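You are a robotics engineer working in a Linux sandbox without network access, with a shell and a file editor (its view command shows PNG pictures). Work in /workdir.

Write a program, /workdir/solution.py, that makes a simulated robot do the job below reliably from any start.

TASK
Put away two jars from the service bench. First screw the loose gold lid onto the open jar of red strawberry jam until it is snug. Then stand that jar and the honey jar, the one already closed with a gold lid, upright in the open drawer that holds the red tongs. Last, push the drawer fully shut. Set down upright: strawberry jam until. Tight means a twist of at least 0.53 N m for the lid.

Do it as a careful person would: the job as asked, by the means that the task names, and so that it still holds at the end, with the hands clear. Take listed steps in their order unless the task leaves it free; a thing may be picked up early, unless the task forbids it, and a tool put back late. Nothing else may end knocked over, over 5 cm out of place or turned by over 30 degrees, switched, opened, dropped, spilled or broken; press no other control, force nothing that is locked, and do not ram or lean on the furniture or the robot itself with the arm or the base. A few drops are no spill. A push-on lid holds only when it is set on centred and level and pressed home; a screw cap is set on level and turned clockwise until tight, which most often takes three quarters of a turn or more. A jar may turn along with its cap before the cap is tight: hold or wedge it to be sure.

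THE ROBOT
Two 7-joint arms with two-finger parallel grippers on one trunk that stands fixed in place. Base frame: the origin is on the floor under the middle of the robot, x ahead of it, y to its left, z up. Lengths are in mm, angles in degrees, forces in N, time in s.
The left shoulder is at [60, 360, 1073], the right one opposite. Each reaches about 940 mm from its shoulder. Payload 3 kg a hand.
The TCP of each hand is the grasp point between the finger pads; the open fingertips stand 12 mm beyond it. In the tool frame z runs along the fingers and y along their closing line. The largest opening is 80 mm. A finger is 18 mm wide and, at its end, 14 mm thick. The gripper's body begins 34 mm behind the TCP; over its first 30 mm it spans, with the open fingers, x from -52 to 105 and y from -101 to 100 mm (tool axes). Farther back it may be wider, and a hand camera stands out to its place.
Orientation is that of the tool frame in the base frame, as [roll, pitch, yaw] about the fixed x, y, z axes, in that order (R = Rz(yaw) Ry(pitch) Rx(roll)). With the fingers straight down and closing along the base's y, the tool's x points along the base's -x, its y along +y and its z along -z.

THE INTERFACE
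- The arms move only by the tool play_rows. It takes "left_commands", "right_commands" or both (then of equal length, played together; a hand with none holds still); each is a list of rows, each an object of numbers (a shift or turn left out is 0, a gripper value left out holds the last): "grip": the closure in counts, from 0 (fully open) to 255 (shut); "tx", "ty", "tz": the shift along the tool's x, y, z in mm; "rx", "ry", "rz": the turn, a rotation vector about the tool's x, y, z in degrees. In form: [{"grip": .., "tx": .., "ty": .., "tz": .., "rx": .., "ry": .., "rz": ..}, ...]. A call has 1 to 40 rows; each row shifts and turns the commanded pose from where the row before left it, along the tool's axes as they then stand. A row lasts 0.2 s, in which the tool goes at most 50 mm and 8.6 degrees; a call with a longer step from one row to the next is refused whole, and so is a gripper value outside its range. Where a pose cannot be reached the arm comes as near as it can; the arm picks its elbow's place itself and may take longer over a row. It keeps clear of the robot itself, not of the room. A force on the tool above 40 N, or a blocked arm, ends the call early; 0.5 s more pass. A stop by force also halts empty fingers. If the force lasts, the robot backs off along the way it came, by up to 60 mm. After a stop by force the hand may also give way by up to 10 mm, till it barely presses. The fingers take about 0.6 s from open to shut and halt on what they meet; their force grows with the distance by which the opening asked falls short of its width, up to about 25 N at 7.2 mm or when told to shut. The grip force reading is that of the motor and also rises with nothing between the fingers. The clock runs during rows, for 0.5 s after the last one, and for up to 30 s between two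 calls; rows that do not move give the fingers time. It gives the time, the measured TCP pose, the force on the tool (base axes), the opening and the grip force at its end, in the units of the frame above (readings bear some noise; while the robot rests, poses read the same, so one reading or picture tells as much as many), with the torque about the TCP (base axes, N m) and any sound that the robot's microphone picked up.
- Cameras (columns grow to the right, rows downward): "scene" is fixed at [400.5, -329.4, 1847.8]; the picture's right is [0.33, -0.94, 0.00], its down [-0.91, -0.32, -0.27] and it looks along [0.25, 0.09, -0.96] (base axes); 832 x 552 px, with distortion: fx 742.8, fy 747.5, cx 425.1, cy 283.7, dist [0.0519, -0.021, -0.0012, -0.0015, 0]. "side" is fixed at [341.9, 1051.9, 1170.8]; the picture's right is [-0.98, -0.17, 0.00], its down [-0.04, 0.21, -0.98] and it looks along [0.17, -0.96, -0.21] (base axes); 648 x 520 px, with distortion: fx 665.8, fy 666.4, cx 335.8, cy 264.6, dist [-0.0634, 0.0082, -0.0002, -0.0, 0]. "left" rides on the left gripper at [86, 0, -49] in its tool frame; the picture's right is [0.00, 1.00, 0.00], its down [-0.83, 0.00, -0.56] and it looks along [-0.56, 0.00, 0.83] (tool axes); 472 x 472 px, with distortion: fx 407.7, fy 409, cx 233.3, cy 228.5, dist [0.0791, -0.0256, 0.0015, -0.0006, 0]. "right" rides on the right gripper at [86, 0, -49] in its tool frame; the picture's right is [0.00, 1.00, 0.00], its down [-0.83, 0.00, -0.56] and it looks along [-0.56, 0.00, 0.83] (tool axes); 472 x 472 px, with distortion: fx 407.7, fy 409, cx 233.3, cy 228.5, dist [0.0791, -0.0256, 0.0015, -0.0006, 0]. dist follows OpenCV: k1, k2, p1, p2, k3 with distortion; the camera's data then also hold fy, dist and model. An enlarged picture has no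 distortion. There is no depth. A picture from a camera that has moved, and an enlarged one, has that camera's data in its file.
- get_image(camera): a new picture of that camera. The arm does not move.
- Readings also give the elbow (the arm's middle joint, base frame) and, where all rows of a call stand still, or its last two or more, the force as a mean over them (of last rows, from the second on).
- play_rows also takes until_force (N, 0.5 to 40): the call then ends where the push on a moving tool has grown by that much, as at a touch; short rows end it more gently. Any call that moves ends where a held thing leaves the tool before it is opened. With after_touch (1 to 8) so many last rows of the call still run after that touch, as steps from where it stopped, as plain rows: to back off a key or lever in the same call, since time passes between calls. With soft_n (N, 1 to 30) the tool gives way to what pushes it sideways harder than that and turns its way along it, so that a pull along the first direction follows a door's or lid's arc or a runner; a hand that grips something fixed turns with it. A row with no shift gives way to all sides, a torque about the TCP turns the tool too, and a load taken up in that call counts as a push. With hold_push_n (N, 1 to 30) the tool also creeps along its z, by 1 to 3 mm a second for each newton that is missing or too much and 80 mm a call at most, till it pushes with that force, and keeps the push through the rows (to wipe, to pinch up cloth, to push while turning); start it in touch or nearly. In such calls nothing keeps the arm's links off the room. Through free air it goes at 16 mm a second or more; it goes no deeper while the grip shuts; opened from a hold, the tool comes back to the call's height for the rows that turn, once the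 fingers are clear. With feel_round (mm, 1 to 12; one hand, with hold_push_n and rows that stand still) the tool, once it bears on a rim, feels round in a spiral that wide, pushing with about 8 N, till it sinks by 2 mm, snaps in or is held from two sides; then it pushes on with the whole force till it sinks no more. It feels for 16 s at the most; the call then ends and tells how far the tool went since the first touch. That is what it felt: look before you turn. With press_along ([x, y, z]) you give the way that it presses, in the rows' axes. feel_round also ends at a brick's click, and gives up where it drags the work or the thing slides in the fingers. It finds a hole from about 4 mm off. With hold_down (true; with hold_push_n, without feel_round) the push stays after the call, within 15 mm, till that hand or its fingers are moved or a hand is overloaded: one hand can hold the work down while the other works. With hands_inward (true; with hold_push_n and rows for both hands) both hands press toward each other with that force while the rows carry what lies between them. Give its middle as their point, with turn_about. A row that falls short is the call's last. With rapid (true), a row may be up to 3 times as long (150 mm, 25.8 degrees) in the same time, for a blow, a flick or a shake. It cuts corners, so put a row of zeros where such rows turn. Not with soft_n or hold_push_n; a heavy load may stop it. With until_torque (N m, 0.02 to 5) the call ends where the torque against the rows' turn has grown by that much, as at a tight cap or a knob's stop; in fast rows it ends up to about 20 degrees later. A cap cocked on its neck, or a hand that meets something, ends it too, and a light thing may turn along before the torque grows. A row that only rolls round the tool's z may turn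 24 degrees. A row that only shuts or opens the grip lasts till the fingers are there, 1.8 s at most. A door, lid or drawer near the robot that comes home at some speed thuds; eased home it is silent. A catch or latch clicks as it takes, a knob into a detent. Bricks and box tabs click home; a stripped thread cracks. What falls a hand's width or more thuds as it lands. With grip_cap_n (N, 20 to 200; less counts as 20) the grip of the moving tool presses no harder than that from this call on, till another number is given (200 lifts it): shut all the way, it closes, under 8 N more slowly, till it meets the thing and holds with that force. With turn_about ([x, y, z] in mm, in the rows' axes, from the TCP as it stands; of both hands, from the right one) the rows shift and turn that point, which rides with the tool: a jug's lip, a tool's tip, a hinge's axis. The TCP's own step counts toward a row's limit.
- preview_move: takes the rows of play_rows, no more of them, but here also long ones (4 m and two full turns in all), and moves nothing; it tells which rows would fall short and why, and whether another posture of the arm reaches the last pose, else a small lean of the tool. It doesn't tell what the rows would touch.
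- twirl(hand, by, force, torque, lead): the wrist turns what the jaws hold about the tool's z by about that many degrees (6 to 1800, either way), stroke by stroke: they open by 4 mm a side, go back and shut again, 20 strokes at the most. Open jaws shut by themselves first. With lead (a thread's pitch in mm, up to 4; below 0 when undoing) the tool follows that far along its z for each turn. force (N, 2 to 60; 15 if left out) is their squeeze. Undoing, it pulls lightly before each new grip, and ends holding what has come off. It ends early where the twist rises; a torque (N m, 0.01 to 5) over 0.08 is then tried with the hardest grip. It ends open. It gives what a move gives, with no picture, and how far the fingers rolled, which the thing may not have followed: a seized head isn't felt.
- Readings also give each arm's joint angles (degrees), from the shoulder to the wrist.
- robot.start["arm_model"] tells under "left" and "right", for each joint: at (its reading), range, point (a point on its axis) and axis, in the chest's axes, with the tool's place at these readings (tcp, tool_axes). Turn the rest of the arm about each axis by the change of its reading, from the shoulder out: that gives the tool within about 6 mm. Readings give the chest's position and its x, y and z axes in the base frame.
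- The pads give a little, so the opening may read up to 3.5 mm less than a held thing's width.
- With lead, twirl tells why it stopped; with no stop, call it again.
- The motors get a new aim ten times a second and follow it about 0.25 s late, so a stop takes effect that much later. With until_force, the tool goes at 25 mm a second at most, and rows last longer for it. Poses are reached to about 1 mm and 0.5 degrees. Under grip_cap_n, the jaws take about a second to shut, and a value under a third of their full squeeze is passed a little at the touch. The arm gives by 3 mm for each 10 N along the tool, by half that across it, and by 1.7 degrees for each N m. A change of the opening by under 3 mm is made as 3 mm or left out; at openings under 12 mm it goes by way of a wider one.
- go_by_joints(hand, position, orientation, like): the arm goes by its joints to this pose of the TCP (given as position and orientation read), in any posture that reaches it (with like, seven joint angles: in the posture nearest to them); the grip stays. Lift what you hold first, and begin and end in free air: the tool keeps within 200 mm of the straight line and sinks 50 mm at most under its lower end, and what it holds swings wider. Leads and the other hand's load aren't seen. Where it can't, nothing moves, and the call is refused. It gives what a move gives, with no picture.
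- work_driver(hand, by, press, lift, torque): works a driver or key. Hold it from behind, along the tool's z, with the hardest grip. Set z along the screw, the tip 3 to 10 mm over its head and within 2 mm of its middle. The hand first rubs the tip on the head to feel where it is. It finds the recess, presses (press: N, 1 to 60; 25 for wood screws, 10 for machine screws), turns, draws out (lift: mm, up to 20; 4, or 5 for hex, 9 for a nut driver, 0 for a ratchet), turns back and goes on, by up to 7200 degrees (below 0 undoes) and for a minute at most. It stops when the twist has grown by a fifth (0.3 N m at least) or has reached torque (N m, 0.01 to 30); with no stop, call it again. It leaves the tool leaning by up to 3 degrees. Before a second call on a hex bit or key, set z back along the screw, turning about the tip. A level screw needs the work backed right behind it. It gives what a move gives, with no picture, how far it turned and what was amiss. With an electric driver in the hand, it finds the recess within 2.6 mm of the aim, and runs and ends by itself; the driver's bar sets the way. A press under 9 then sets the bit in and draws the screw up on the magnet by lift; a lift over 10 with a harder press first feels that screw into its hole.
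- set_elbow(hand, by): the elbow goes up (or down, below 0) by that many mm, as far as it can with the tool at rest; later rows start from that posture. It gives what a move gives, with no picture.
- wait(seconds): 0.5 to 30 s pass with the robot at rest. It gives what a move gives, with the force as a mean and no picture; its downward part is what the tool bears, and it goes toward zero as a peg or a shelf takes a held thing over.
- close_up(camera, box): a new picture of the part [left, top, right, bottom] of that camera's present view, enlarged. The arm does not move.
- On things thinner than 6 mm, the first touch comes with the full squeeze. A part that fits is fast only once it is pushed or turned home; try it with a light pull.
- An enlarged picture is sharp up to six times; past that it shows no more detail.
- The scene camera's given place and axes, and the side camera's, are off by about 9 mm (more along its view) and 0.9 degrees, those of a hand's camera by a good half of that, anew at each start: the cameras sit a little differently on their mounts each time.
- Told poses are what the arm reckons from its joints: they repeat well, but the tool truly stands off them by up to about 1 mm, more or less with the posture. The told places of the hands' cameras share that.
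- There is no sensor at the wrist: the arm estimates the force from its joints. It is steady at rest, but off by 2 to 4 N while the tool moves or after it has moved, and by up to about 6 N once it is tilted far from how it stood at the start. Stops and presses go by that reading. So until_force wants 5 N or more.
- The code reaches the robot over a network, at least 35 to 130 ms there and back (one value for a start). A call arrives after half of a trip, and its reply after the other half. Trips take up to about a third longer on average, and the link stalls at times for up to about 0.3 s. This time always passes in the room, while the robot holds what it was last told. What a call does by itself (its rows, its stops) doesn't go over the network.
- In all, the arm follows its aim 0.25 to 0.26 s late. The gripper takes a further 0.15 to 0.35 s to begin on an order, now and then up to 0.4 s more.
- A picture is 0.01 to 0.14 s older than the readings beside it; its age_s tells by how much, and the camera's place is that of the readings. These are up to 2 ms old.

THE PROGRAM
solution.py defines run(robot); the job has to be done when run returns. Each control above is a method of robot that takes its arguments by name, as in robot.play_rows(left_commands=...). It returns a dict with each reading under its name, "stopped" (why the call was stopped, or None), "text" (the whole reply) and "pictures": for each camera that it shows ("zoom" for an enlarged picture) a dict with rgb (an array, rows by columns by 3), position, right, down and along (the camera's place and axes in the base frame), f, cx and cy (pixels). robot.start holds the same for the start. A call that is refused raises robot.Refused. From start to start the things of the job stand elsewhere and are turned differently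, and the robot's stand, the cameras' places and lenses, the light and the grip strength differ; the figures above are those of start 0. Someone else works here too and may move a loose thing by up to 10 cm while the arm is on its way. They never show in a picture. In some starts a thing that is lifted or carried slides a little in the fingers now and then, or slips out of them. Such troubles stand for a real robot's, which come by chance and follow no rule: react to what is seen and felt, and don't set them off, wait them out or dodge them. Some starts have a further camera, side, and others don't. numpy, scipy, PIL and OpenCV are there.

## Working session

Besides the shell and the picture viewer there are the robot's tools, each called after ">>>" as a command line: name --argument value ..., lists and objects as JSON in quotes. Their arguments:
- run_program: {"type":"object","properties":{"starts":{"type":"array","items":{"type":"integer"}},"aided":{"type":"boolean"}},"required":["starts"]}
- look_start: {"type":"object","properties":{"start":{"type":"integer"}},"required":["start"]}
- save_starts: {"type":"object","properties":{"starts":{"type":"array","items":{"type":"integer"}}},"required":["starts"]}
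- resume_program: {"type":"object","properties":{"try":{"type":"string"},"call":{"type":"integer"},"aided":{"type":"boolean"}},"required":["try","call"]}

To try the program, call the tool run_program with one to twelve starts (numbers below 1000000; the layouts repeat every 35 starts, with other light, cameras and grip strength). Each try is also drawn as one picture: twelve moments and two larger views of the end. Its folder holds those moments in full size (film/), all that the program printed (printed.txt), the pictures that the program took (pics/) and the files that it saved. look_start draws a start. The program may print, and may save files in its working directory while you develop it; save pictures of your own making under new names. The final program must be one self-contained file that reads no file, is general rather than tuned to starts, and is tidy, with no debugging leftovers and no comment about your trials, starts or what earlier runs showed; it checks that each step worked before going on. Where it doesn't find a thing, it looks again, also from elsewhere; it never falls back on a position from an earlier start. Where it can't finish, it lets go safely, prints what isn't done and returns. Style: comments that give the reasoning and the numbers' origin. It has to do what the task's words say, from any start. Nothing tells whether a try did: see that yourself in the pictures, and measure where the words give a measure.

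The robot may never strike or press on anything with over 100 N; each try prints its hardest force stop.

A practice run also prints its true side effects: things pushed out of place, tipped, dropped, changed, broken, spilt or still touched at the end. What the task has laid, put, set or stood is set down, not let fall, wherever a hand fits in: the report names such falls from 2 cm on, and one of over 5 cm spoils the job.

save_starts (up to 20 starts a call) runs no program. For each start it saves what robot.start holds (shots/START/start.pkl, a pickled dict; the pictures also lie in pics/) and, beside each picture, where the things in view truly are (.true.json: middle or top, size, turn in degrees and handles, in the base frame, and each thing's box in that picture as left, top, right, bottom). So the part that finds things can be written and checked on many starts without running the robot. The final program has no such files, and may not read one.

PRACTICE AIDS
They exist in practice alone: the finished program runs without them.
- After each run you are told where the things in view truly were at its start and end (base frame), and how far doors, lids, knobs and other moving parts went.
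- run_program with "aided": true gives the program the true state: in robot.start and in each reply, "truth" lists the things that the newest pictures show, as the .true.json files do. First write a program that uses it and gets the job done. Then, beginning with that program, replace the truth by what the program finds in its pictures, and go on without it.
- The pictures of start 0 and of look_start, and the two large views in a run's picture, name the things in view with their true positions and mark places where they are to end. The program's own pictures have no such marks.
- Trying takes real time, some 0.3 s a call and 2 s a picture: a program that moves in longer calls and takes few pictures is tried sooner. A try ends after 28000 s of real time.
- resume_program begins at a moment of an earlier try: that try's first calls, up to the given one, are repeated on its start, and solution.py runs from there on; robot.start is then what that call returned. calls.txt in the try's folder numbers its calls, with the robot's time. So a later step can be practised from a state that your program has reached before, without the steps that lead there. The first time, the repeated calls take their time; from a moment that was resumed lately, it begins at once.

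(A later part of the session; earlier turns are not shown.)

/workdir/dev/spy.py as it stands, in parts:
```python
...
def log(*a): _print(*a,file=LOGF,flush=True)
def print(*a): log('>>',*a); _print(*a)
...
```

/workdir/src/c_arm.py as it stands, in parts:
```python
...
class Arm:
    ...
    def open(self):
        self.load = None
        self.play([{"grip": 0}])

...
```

>>> run_program --starts '[52,53,54,55,56,58,59,61,62,63,64,66]' --aided true

```text
start 52: the program ran to its end; ended at 255 s after 117 calls; force stops 0; side effects: none; picture: runs/012_start52/film.png
truly, at the start (base frame, mm): strawberry jam jar middle [879.0, -199.0, 951.0], turned -29.0 degrees; second left service bench drawer inside top [801.0, 27.0, 610.0], turned -90.0 degrees; honey jar middle [716.0, 200.0, 948.0], turned -90.0 degrees; second left service bench drawer middle [729.0, 27.0, 626.0], slid to 240.0 (shut 0.0, open 655.0); lid middle [716.0, 200.0, 992.0], turned -90.0 degrees; lid middle [730.0, -12.0, 907.0], turned -90.0 degrees; toast rack middle [965.0, 218.0, 960.0], turned -90.0 degrees
truly, at the end (base frame, mm): strawberry jam jar middle [769.0, -37.0, 661.0], turned 40.0 degrees; honey jar middle [770.0, 164.0, 658.0], turned -77.0 degrees; second left service bench drawer middle [969.0, 27.0, 626.0], slid to -0.0 (shut 0.0, open 655.0)
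truly, parts that move: second left service bench drawer slides from 0 (shut) to 655 (open) mm: 240 at the start, -0 to 240 on the way, -0 at the end; sandwich press switch turns from -7 (shut) to 7 (open) degrees: -7 at the start, -7 to -7 on the way, -7 at the end; sandwich press lid turns from 0 (shut) to 100 (open) degrees: -0 at the start, -0 to -0 on the way, -0 at the end; toaster browning dial turns from 0 (shut) to 250 (open) degrees: 100 at the start, 100 to 100 on the way, 100 at the end; top left service bench drawer slides from 0 (shut) to 655 (open) mm: 0 at the start, 0 to 0 on the way, 0 at the end; toaster cancel button slides from 0 (shut) to 2 (open) mm: -0 at the start, -0 to -0 on the way, -0 at the end; toaster lever slides from 0 (shut) to 76 (open) mm: -0 at the start, -0 to -0 on the way, -0 at the end; third left service bench drawer slides from 0 (shut) to 655 (open) mm: 0 at the start, 0 to 0 on the way, 0 at the end
seat [0.6 0.4 1. ]
twist 0.86 10
stowed 1.8 0.68
stowed 0.6 0.67
short -3.0 True

start 53: the program ran to its end; ended at 253 s after 113 calls; force stops 0; side effects: none; picture: runs/012_start53/film.png
truly, at the start (base frame, mm): strawberry jam jar middle [722.0, -334.0, 951.0], turned 143.0 degrees; second left service bench drawer inside top [751.0, 77.0, 610.0], turned -90.0 degrees; honey jar middle [810.0, 9.0, 948.0], turned -36.0 degrees; second left service bench drawer middle [679.0, 77.0, 626.0], slid to 240.0 (shut 0.0, open 655.0); lid middle [810.0, 9.0, 992.0], turned -36.0 degrees; lid middle [680.0, -100.0, 907.0], turned -90.0 degrees; toast rack middle [915.0, 130.0, 960.0], turned -90.0 degrees
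truly, at the end (base frame, mm): strawberry jam jar middle [711.0, 14.0, 661.0], turned -134.0 degrees; honey jar middle [714.0, 217.0, 658.0], turned -10.0 degrees; second left service bench drawer middle [919.0, 77.0, 626.0], slid to -0.0 (shut 0.0, open 655.0)
truly, parts that move: second left service bench drawer slides from 0 (shut) to 655 (open) mm: 240 at the start, -0 to 240 on the way, -0 at the end; sandwich press switch turns from -7 (shut) to 7 (open) degrees: -7 at the start, -7 to -7 on the way, -7 at the end; top left service bench drawer slides from 0 (shut) to 655 (open) mm: 0 at the start, 0 to 0 on the way, 0 at the end; toaster browning dial turns from 0 (shut) to 250 (open) degrees: 100 at the start, 100 to 100 on the way, 100 at the end; sandwich press lid turns from 0 (shut) to 100 (open) degrees: -0 at the start, -0 to -0 on the way, -0 at the end; toaster lever slides from 0 (shut) to 76 (open) mm: -0 at the start, -0 to -0 on the way, -0 at the end; left service bench cupboard door turns from 0 (shut) to 94 (open) degrees: 0 at the start, 0 to 0 on the way, 0 at the end; third left service bench drawer slides from 0 (shut) to 655 (open) mm: 0 at the start, 0 to 0 on the way, 0 at the end
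seat [0.2 0.2 2.7]
twist 0.82 7
stowed 2.8 0.68
stowed 1.3 0.71
short 0.5 True

start 54: the program ran to its end; ended at 252 s after 112 calls; force stops 0; side effects: none; picture: runs/012_start54/film.png
truly, at the start (base frame, mm): strawberry jam jar middle [906.0, -231.0, 951.0], turned 114.0 degrees; second left service bench drawer inside top [801.0, -73.0, 610.0], turned -90.0 degrees; honey jar middle [761.0, 65.0, 948.0], turned 68.0 degrees; second left service bench drawer middle [729.0, -73.0, 626.0], slid to 240.0 (shut 0.0, open 655.0); lid middle [761.0, 65.0, 992.0], turned 68.0 degrees; lid middle [730.0, -111.0, 907.0], turned -90.0 degrees
truly, at the end (base frame, mm): strawberry jam jar middle [770.0, -133.0, 661.0], turned -166.0 degrees; honey jar middle [771.0, 64.0, 658.0], turned 91.0 degrees; second left service bench drawer middle [969.0, -73.0, 626.0], slid to -0.0 (shut 0.0, open 655.0)
truly, parts that move: second left service bench drawer slides from 0 (shut) to 655 (open) mm: 240 at the start, -0 to 240 on the way, -0 at the end; sandwich press lid turns from 0 (shut) to 100 (open) degrees: -0 at the start, -0 to -0 on the way, -0 at the end; sandwich press switch turns from -7 (shut) to 7 (open) degrees: -7 at the start, -7 to -7 on the way, -7 at the end; toaster browning dial turns from 0 (shut) to 250 (open) degrees: 100 at the start, 100 to 100 on the way, 100 at the end; toaster cancel button slides from 0 (shut) to 2 (open) mm: -0 at the start, -0 to -0 on the way, -0 at the end; toaster lever slides from 0 (shut) to 76 (open) mm: -0 at the start, -0 to -0 on the way, -0 at the end; top left service bench drawer slides from 0 (shut) to 655 (open) mm: 0 at the start, 0 to 0 on the way, 0 at the end; third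 left service bench drawer slides from 0 (shut) to 655 (open) mm: 0 at the start, 0 to 0 on the way, 0 at the end
seat [ 0.2 -0.3  3.4]
twist 0.9 7
stowed 2.1 0.71
stowed 0.5 0.73
short -2.4 True

start 55: the program ran to its end; ended at 267 s after 111 calls; force stops 0; side effects: none; picture: runs/012_start55/film.png
truly, at the start (base frame, mm): strawberry jam jar middle [804.0, -170.0, 951.0], turned 12.0 degrees; honey jar middle [755.0, 154.0, 948.0], turned 115.0 degrees; second left service bench drawer middle [679.0, -23.0, 626.0], slid to 240.0 (shut 0.0, open 655.0); lid middle [755.0, 154.0, 992.0], turned 115.0 degrees; lid middle [680.0, -247.0, 907.0], turned -90.0 degrees
truly, at the end (base frame, mm): strawberry jam jar middle [715.0, -89.0, 661.0], turned 63.0 degrees; honey jar middle [717.0, 112.0, 658.0], turned 131.0 degrees; second left service bench drawer middle [919.0, -23.0, 626.0], slid to -0.0 (shut 0.0, open 655.0)
truly, parts that move: second left service bench drawer slides from 0 (shut) to 655 (open) mm: 240 at the start, -0 to 240 on the way, -0 at the end; sandwich press lid turns from 0 (shut) to 100 (open) degrees: -0 at the start, -0 to -0 on the way, -0 at the end; sandwich press switch turns from -7 (shut) to 7 (open) degrees: -7 at the start, -7 to -7 on the way, -7 at the end; toaster browning dial turns from 0 (shut) to 250 (open) degrees: 100 at the start, 100 to 100 on the way, 100 at the end; top left service bench drawer slides from 0 (shut) to 655 (open) mm: 0 at the start, 0 to 0 on the way, 0 at the end; toaster cancel button slides from 0 (shut) to 2 (open) mm: -0 at the start, -0 to -0 on the way, -0 at the end; toaster lever slides from 0 (shut) to 76 (open) mm: -0 at the start, -0 to -0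 on the way, -0 at the end; third left service bench drawer slides from 0 (shut) to 655 (open) mm: 0 at the start, 0 to 0 on the way, 0 at the end
seat [0.8 0.  6.4]
seat [3.9 5.5 1.2]
twist 0.8 5
stowed 3.0 0.66
stowed 0.4 0.64
short 1.2 True

start 56: the program ran to its end; ended at 223 s after 102 calls; force stops 0; side effects: none; picture: runs/012_start56/film.png
truly, at the start (base frame, mm): strawberry jam jar middle [695.0, -499.0, 951.0], turned -85.0 degrees; second left service bench drawer inside top [751.0, 77.0, 610.0], turned -90.0 degrees; honey jar middle [758.0, -128.0, 948.0], turned 63.0 degrees; second left service bench drawer middle [679.0, 77.0, 626.0], slid to 240.0 (shut 0.0, open 655.0); lid middle [758.0, -128.0, 992.0], turned 63.0 degrees; toast rack middle [915.0, 6.0, 960.0], turned -90.0 degrees; lid middle [680.0, -224.0, 907.0], turned -90.0 degrees
truly, at the end (base frame, mm): strawberry jam jar middle [711.0, 20.0, 661.0], turned 25.0 degrees; honey jar middle [709.0, 138.0, 658.0], turned 46.0 degrees; second left service bench drawer middle [919.0, 77.0, 626.0], slid to -0.0 (shut 0.0, open 655.0)
truly, parts that move: second left service bench drawer slides from 0 (shut) to 655 (open) mm: 240 at the start, -0 to 240 on the way, -0 at the end; sandwich press switch turns from -7 (shut) to 7 (open) degrees: -7 at the start, -7 to -7 on the way, -7 at the end; sandwich press lid turns from 0 (shut) to 100 (open) degrees: -0 at the start, -0 to -0 on the way, -0 at the end; top left service bench drawer slides from 0 (shut) to 655 (open) mm: 0 at the start, 0 to 0 on the way, 0 at the end; left service bench cupboard door turns from 0 (shut) to 94 (open) degrees: 0 at the start, 0 to 0 on the way, 0 at the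 end; toaster browning dial turns from 0 (shut) to 250 (open) degrees: 100 at the start, 100 to 100 on the way, 100 at the end; third left service bench drawer slides from 0 (shut) to 655 (open) mm: 0 at the start, 0 to 0 on the way, 0 at the end
seat [0.6 0.5 3.4]
twist 0.84 13
stowed 1.3 0.7
stowed 0.4 0.7
short -2.7 True

start 58: the program ran to its end; ended at 245 s after 111 calls; force stops 0; side effects: none; picture: runs/012_start58/film.png
truly, at the start (base frame, mm): strawberry jam jar middle [897.0, -216.0, 951.0], turned -70.0 degrees; second left service bench drawer inside top [751.0, 77.0, 610.0], turned -90.0 degrees; honey jar middle [621.0, 247.0, 948.0], turned 21.0 degrees; second left service bench drawer middle [679.0, 77.0, 626.0], slid to 240.0 (shut 0.0, open 655.0); lid middle [621.0, 247.0, 992.0], turned 21.0 degrees; lid middle [680.0, -107.0, 907.0], turned -90.0 degrees
truly, at the end (base frame, mm): strawberry jam jar middle [723.0, 16.0, 661.0], turned -9.0 degrees; honey jar middle [721.0, 216.0, 658.0], turned 32.0 degrees; second left service bench drawer middle [919.0, 77.0, 626.0], slid to -0.0 (shut 0.0, open 655.0)
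truly, parts that move: second left service bench drawer slides from 0 (shut) to 655 (open) mm: 240 at the start, 0 to 240 on the way, -0 at the end; sandwich press switch turns from -7 (shut) to 7 (open) degrees: -7 at the start, -7 to -7 on the way, -7 at the end; sandwich press lid turns from 0 (shut) to 100 (open) degrees: -0 at the start, -0 to -0 on the way, -0 at the end; toaster browning dial turns from 0 (shut) to 250 (open) degrees: 100 at the start, 100 to 100 on the way, 100 at the end; top left service bench drawer slides from 0 (shut) to 655 (open) mm: 0 at the start, 0 to 0 on the way, 0 at the end; toaster cancel button slides from 0 (shut) to 2 (open) mm: -0 at the start, -0 to -0 on the way, -0 at the end; left service bench cupboard door turns from 0 (shut) to 94 (open) degrees: 0 at the start, 0 to 0 on the way, 0 at the end; third left service bench drawer slides from 0 (shut) to 655 (open) mm: 0 at the start, 0 to 0 on the way, 0 at the end
seat [ 0.5 -0.3 -1. ]
twist 0.88 5
stowed 3.0 0.68
stowed 2.1 0.67
short 5.1 True

start 59: the program ran to its end; ended at 293 s after 128 calls; force stops 0; side effects: none; picture: runs/012_start59/film.png
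truly, at the start (base frame, mm): strawberry jam jar middle [893.0, 36.0, 951.0], turned -32.0 degrees; second left service bench drawer inside top [751.0, 77.0, 610.0], turned -90.0 degrees; honey jar middle [800.0, 156.0, 948.0], turned 125.0 degrees; second left service bench drawer middle [679.0, 77.0, 626.0], slid to 240.0 (shut 0.0, open 655.0); lid middle [800.0, 156.0, 992.0], turned 125.0 degrees; lid middle [680.0, 67.0, 907.0], turned -90.0 degrees
truly, at the end (base frame, mm): strawberry jam jar middle [720.0, 15.0, 661.0], turned -9.0 degrees; honey jar middle [718.0, 215.0, 658.0], turned 141.0 degrees; second left service bench drawer middle [919.0, 77.0, 626.0], slid to -0.0 (shut 0.0, open 655.0)
truly, parts that move: second left service bench drawer slides from 0 (shut) to 655 (open) mm: 240 at the start, -0 to 240 on the way, -0 at the end; toaster browning dial turns from 0 (shut) to 250 (open) degrees: 100 at the start, 100 to 100 on the way, 100 at the end; toaster cancel button slides from 0 (shut) to 2 (open) mm: -0 at the start, -0 to -0 on the way, -0 at the end; toaster lever slides from 0 (shut) to 76 (open) mm: -0 at the start, -0 to -0 on the way, -0 at the end; sandwich press lid turns from 0 (shut) to 100 (open) degrees: -0 at the start, -0 to -0 on the way, -0 at the end; top left service bench drawer slides from 0 (shut) to 655 (open) mm: 0 at the start, 0 to 0 on the way, 0 at the end; sandwich press switch turns from -7 (shut) to 7 (open) degrees: -7 at the start, -7 to -7 on the way, -7 at the end; left service bench cupboard door turns from 0 (shut) to 94 (open) degrees: 0 at the start, 0 to 0 on the way, 0 at the end
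seat [-0.3  0.1 -0. ]
twist 0.81 5
stowed 1.0 0.69
stowed 1.2 0.65
short -0.1 True

start 61: the program ran to its end; ended at 249 s after 112 calls; force stops 0; side effects: none; picture: runs/012_start61/film.png
truly, at the start (base frame, mm): strawberry jam jar middle [883.0, -132.0, 951.0], turned 164.0 degrees; second left service bench drawer inside top [851.0, -23.0, 610.0], turned -90.0 degrees; honey jar middle [749.0, 130.0, 948.0], turned 119.0 degrees; second left service bench drawer middle [779.0, -23.0, 626.0], slid to 240.0 (shut 0.0, open 655.0); lid middle [749.0, 130.0, 992.0], turned 119.0 degrees; lid middle [735.0, -160.0, 907.0], turned -90.0 degrees
truly, at the end (base frame, mm): strawberry jam jar middle [818.0, -81.0, 661.0], turned -140.0 degrees; honey jar middle [820.0, 118.0, 658.0], turned 137.0 degrees; second left service bench drawer middle [1019.0, -23.0, 626.0], slid to -0.0 (shut 0.0, open 655.0)
truly, parts that move: second left service bench drawer slides from 0 (shut) to 655 (open) mm: 240 at the start, -0 to 240 on the way, -0 at the end; toaster browning dial turns from 0 (shut) to 250 (open) degrees: 100 at the start, 100 to 100 on the way, 100 at the end; sandwich press lid turns from 0 (shut) to 100 (open) degrees: -0 at the start, -0 to -0 on the way, -0 at the end; sandwich press switch turns from -7 (shut) to 7 (open) degrees: -7 at the start, -7 to -7 on the way, -7 at the end; top left service bench drawer slides from 0 (shut) to 655 (open) mm: 0 at the start, 0 to 0 on the way, 0 at the end; toaster cancel button slides from 0 (shut) to 2 (open) mm: -0 at the start, -0 to -0 on the way, -0 at the end; toaster lever slides from 0 (shut) to 76 (open) mm: -0 at the start, -0 to -0 on the way, -0 at the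 end; left service bench cupboard door turns from 0 (shut) to 94 (open) degrees: 0 at the start, 0 to 0 on the way, 0 at the end
seat [-0.2 -0.6 -0.5]
twist 0.84 6
stowed 2.8 0.72
stowed 1.0 0.73
short -2.7 True

start 62: the program ran to its end; ended at 347 s after 240 calls; force stops 0; side effects: honey tipped; honey was dropped, not set down; honey/cap was dropped, not set down; picture: runs/012_start62/film.png
truly, at the start (base frame, mm): strawberry jam jar middle [737.0, -128.0, 951.0], turned 147.0 degrees; second left service bench drawer inside top [751.0, -23.0, 610.0], turned -90.0 degrees; honey jar middle [642.0, 115.0, 948.0], turned 51.0 degrees; second left service bench drawer middle [679.0, -23.0, 626.0], slid to 240.0 (shut 0.0, open 655.0); lid middle [642.0, 115.0, 992.0], turned 51.0 degrees; lid middle [680.0, -232.0, 907.0], turned -90.0 degrees
truly, at the end (base frame, mm): strawberry jam jar middle [470.0, -89.0, 661.0], turned -167.0 degrees; second left service bench drawer inside top [748.0, -23.0, 610.0], turned -90.0 degrees; honey jar middle [493.0, 141.0, 645.0], turned 82.0 degrees; second left service bench drawer middle [676.0, -23.0, 626.0], slid to 242.7 (shut 0.0, open 655.0)
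truly, parts that move: second left service bench drawer slides from 0 (shut) to 655 (open) mm: 240 at the start, 240 to 242.7 on the way, 242.7 at the end; sandwich press switch turns from -7 (shut) to 7 (open) degrees: -7 at the start, -7 to -7 on the way, -7 at the end; top left service bench drawer slides from 0 (shut) to 655 (open) mm: 0 at the start, 0 to 0 on the way, 0 at the end; sandwich press lid turns from 0 (shut) to 100 (open) degrees: -0 at the start, -0 to -0 on the way, -0 at the end; toaster browning dial turns from 0 (shut) to 250 (open) degrees: 100 at the start, 100 to 100 on the way, 100 at the end; toaster cancel button slides from 0 (shut) to 2 (open) mm: -0 at the start, -0 to -0 on the way, -0 at the end; toaster lever slides from 0 (shut) to 76 (open) mm: -0 at the start, -0 to -0 on the way, -0 at the end
seat [-0.2  0.7  0.7]
twist 0.85 6
stowed 4.6 0.7
Trying again: the honey jar slipped out of the left hand.
Trying again: the honey jar was not seen.
Trying again: the honey jar was not seen.
Trying again: the honey jar was not seen.
Trying again: the honey jar was not seen.
Trying again: the honey jar was not seen.
Trying again: the honey jar was not seen.
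Trying again: the honey jar was not seen.
Trying again: the honey jar was not seen.
Trying again: the honey jar was not seen.
Trying again: the honey jar was not seen.
Trying again: the honey jar was not seen.
Not done: stand the honey jar in the drawer; push the drawer shut.

start 63: the program ran to its end; ended at 247 s after 112 calls; force stops 0; side effects: none; picture: runs/012_start63/film.png
truly, at the start (base frame, mm): strawberry jam jar middle [786.0, -102.0, 951.0], turned 170.0 degrees; honey jar middle [766.0, 299.0, 948.0], turned 174.0 degrees; second left service bench drawer middle [679.0, 77.0, 626.0], slid to 240.0 (shut 0.0, open 655.0); lid middle [680.0, 40.0, 907.0], turned -90.0 degrees; lid middle [766.0, 299.0, 992.0], turned 174.0 degrees
truly, at the end (base frame, mm): strawberry jam jar middle [715.0, 15.0, 661.0], turned -149.0 degrees; honey jar middle [719.0, 216.0, 658.0], turned 180.0 degrees; second left service bench drawer middle [919.0, 77.0, 626.0], slid to -0.0 (shut 0.0, open 655.0)
truly, parts that move: second left service bench drawer slides from 0 (shut) to 655 (open) mm: 240 at the start, -0 to 240 on the way, -0 at the end; sandwich press switch turns from -7 (shut) to 7 (open) degrees: -7 at the start, -7 to -7 on the way, -7 at the end; sandwich press lid turns from 0 (shut) to 100 (open) degrees: -0 at the start, -0 to -0 on the way, -0 at the end; toaster browning dial turns from 0 (shut) to 250 (open) degrees: 100 at the start, 100 to 100 on the way, 100 at the end; top left service bench drawer slides from 0 (shut) to 655 (open) mm: 0 at the start, 0 to 0 on the way, 0 at the end; toaster cancel button slides from 0 (shut) to 2 (open) mm: -0 at the start, -0 to -0 on the way, -0 at the end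; toaster lever slides from 0 (shut) to 76 (open) mm: -0 at the start, -0 to -0 on the way, -0 at the end; left service bench cupboard door turns from 0 (shut) to 94 (open) degrees: 0 at the start, 0 to 0 on the way, 0 at the end
seat [0.6 0.4 6. ]
seat [-1.  -1.1 -0.4]
twist 0.86 4
stowed 1.6 0.73
stowed 1.1 0.69
short -2.0 True

start 64: the program ran to its end; ended at 257 s after 116 calls; force stops 0; side effects: none; picture: runs/012_start64/film.png
truly, at the start (base frame, mm): strawberry jam jar middle [840.0, -171.0, 951.0], turned 177.0 degrees; honey jar middle [704.0, 158.0, 948.0], turned -6.0 degrees; second left service bench drawer middle [679.0, 77.0, 626.0], slid to 240.0 (shut 0.0, open 655.0); lid middle [704.0, 158.0, 992.0], turned -6.0 degrees; lid middle [680.0, -101.0, 907.0], turned -90.0 degrees
truly, at the end (base frame, mm): strawberry jam jar middle [720.0, 20.0, 661.0], turned -130.0 degrees; honey jar middle [722.0, 217.0, 658.0], turned 10.0 degrees; second left service bench drawer middle [919.0, 77.0, 626.0], slid to -0.0 (shut 0.0, open 655.0)
truly, parts that move: second left service bench drawer slides from 0 (shut) to 655 (open) mm: 240 at the start, -0 to 240 on the way, -0 at the end; sandwich press lid turns from 0 (shut) to 100 (open) degrees: -0 at the start, -0 to -0 on the way, -0 at the end; toaster browning dial turns from 0 (shut) to 250 (open) degrees: 100 at the start, 100 to 100 on the way, 100 at the end; top left service bench drawer slides from 0 (shut) to 655 (open) mm: 0 at the start, 0 to 0 on the way, 0 at the end; toaster cancel button slides from 0 (shut) to 2 (open) mm: -0 at the start, -0 to -0 on the way, -0 at the end; toaster lever slides from 0 (shut) to 76 (open) mm: -0 at the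 start, -0 to -0 on the way, -0 at the end; left service bench cupboard door turns from 0 (shut) to 94 (open) degrees: 0 at the start, 0 to 0 on the way, 0 at the end; third left service bench drawer slides from 0 (shut) to 655 (open) mm: 0 at the start, 0 to 0 on the way, 0 at the end
seat [-0.   0.3  8.3]
seat [ 2.7 -1.2  1. ]
twist 0.94 5
stowed 3.3 0.64
stowed 1.7 0.61
short -2.3 True

start 66: the program ran to its end; ended at 283 s after 131 calls; force stops 0; side effects: none; picture: runs/012_start66/film.png
truly, at the start (base frame, mm): strawberry jam jar middle [921.0, -239.0, 951.0], turned -175.0 degrees; second left service bench drawer inside top [801.0, 27.0, 610.0], turned -90.0 degrees; honey jar middle [819.0, 213.0, 948.0], turned 75.0 degrees; second left service bench drawer middle [729.0, 27.0, 626.0], slid to 240.0 (shut 0.0, open 655.0); lid middle [819.0, 213.0, 992.0], turned 75.0 degrees; lid middle [730.0, -149.0, 907.0], turned -90.0 degrees
truly, at the end (base frame, mm): strawberry jam jar middle [768.0, -31.0, 661.0], turned -102.0 degrees; honey jar middle [770.0, 170.0, 658.0], turned 83.0 degrees; second left service bench drawer middle [969.0, 27.0, 626.0], slid to -0.0 (shut 0.0, open 655.0)
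truly, parts that move: second left service bench drawer slides from 0 (shut) to 655 (open) mm: 240 at the start, 0 to 240 on the way, -0 at the end; sandwich press switch turns from -7 (shut) to 7 (open) degrees: -7 at the start, -7 to -7 on the way, -7 at the end; sandwich press lid turns from 0 (shut) to 100 (open) degrees: -0 at the start, -0 to -0 on the way, -0 at the end; toaster browning dial turns from 0 (shut) to 250 (open) degrees: 100 at the start, 100 to 100 on the way, 100 at the end; top left service bench drawer slides from 0 (shut) to 655 (open) mm: 0 at the start, 0 to 0 on the way, 0 at the end; toaster cancel button slides from 0 (shut) to 2 (open) mm: -0 at the start, -0 to -0 on the way, -0 at the end; toaster lever slides from 0 (shut) to 76 (open) mm: -0 at the start, -0 to -0 on the way, -0 at the end; third left service bench drawer slides from 0 (shut) to 655 (open) mm: 0 at the start, 0 to 0 on the way, 0 at the end
seat [ 0.1 -0.4  2.4]
twist 0.85 9
stowed 1.8 0.7
stowed 1.8 0.72
short 0.5 True
```

```bash
cd /workdir && cat > dev/rel.py <<'EOF'
# lid angle relative to the jar: after the stroke, and through the twist; also things that moved untouched
import re,sys,glob,numpy as np
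for d in sorted(glob.glob('/workdir/runs/'+sys.argv[1]+'*')):
    th={}; out=[]; op={'l':80,'r':80}; mv=[]
    for l in open(d+'/log.txt'):
        m=re.match(r'\s+([\d.]+) ([lr]) (\S+) (\[.*?\]) (\[.*?\]) F .* Tz (\S+) op ([\d.]+) ([\d.]+)',l)
        was=dict(op)
        if m: op[m[2]]=float(m[7])
        for k in re.finditer(r'(str|hon|lid)\[([-\d, ]+)\]y(-?\d+)t(\d+)',l):
            p=np.array(eval(k[2]),float)
            if k[1] in th and min(*op.values(),*was.values())>75 and np.linalg.norm(p-th[k[1]][0])>12: mv.append((k[1],(p-th[k[1]][0]).astype(int).tolist(),l[:60]))
            th[k[1]]=(p,int(k[3]))
        if m and m[3].startswith('spin'): out.append(f"{(th['str'][1]-th['lid'][1])%360}"+(f"({m[8]}N)" if 'twist' not in m[3] else ''))
    print(d[14:],*out,mv or '')
EOF
python3 dev/rel.py 011; python3 dev/rel.py 012
```

```text
011_start1 25(38.0N) 26 29 32 35 37 39 42 43 42 43 44 
011_start11 139(38.4N) 141 144 146 149 152 155 157 
011_start12 359(31.9N) 0 3 6 8 10 13 16 
011_start13 265(35.7N) 266 269 272 275 276 276 276 276 278 
011_start15 189(33.3N) 191 193 196 199 202 
011_start16 348(29.8N) 349 352 355 358 1 
011_start2 148(30.5N) 149 152 155 156 159 160 163 
011_start3 146(21.3N) 147 150 153 156 159 
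011_start5 102(34.8N) 104 106 109 112 114 113 114 116 119 
011_start6 281(26.8N) 283 286 288 289 290 293 296 
011_start7 338(26.7N) 340 342 345 348 349 352 354 
011_start8 355(43.6N) 358 1 3 6 8 7 8 8 11 12 12 12 13 
012_start52 128(31.3N) 131 134 135 137 140 140 140 140 140 142 144 
012_start53 314(27.8N) 315 318 319 319 322 324 325 328 
012_start54 281(28.0N) 282 285 287 289 289 291 293 296 
012_start55 150(40.6N) 152 155 158 161 163 165 
012_start56 107(32.2N) 109 112 115 117 120 123 126 126 125 125 125 126 125 127 
012_start58 85(29.4N) 86 89 91 92 92 94 
012_start59 104(42.4N) 105 108 111 113 116 118 
012_start61 305(23.2N) 307 310 312 315 317 320 323 
012_start62 0(25.1N) 1 5 7 8 9 11 14 
012_start63 326(36.6N) 328 331 334 337 338 
012_start64 342(43.3N) 344 347 349 353 356 358 
012_start66 342(29.7N) 344 347 350 350 351 353 354 355 358 0 
```

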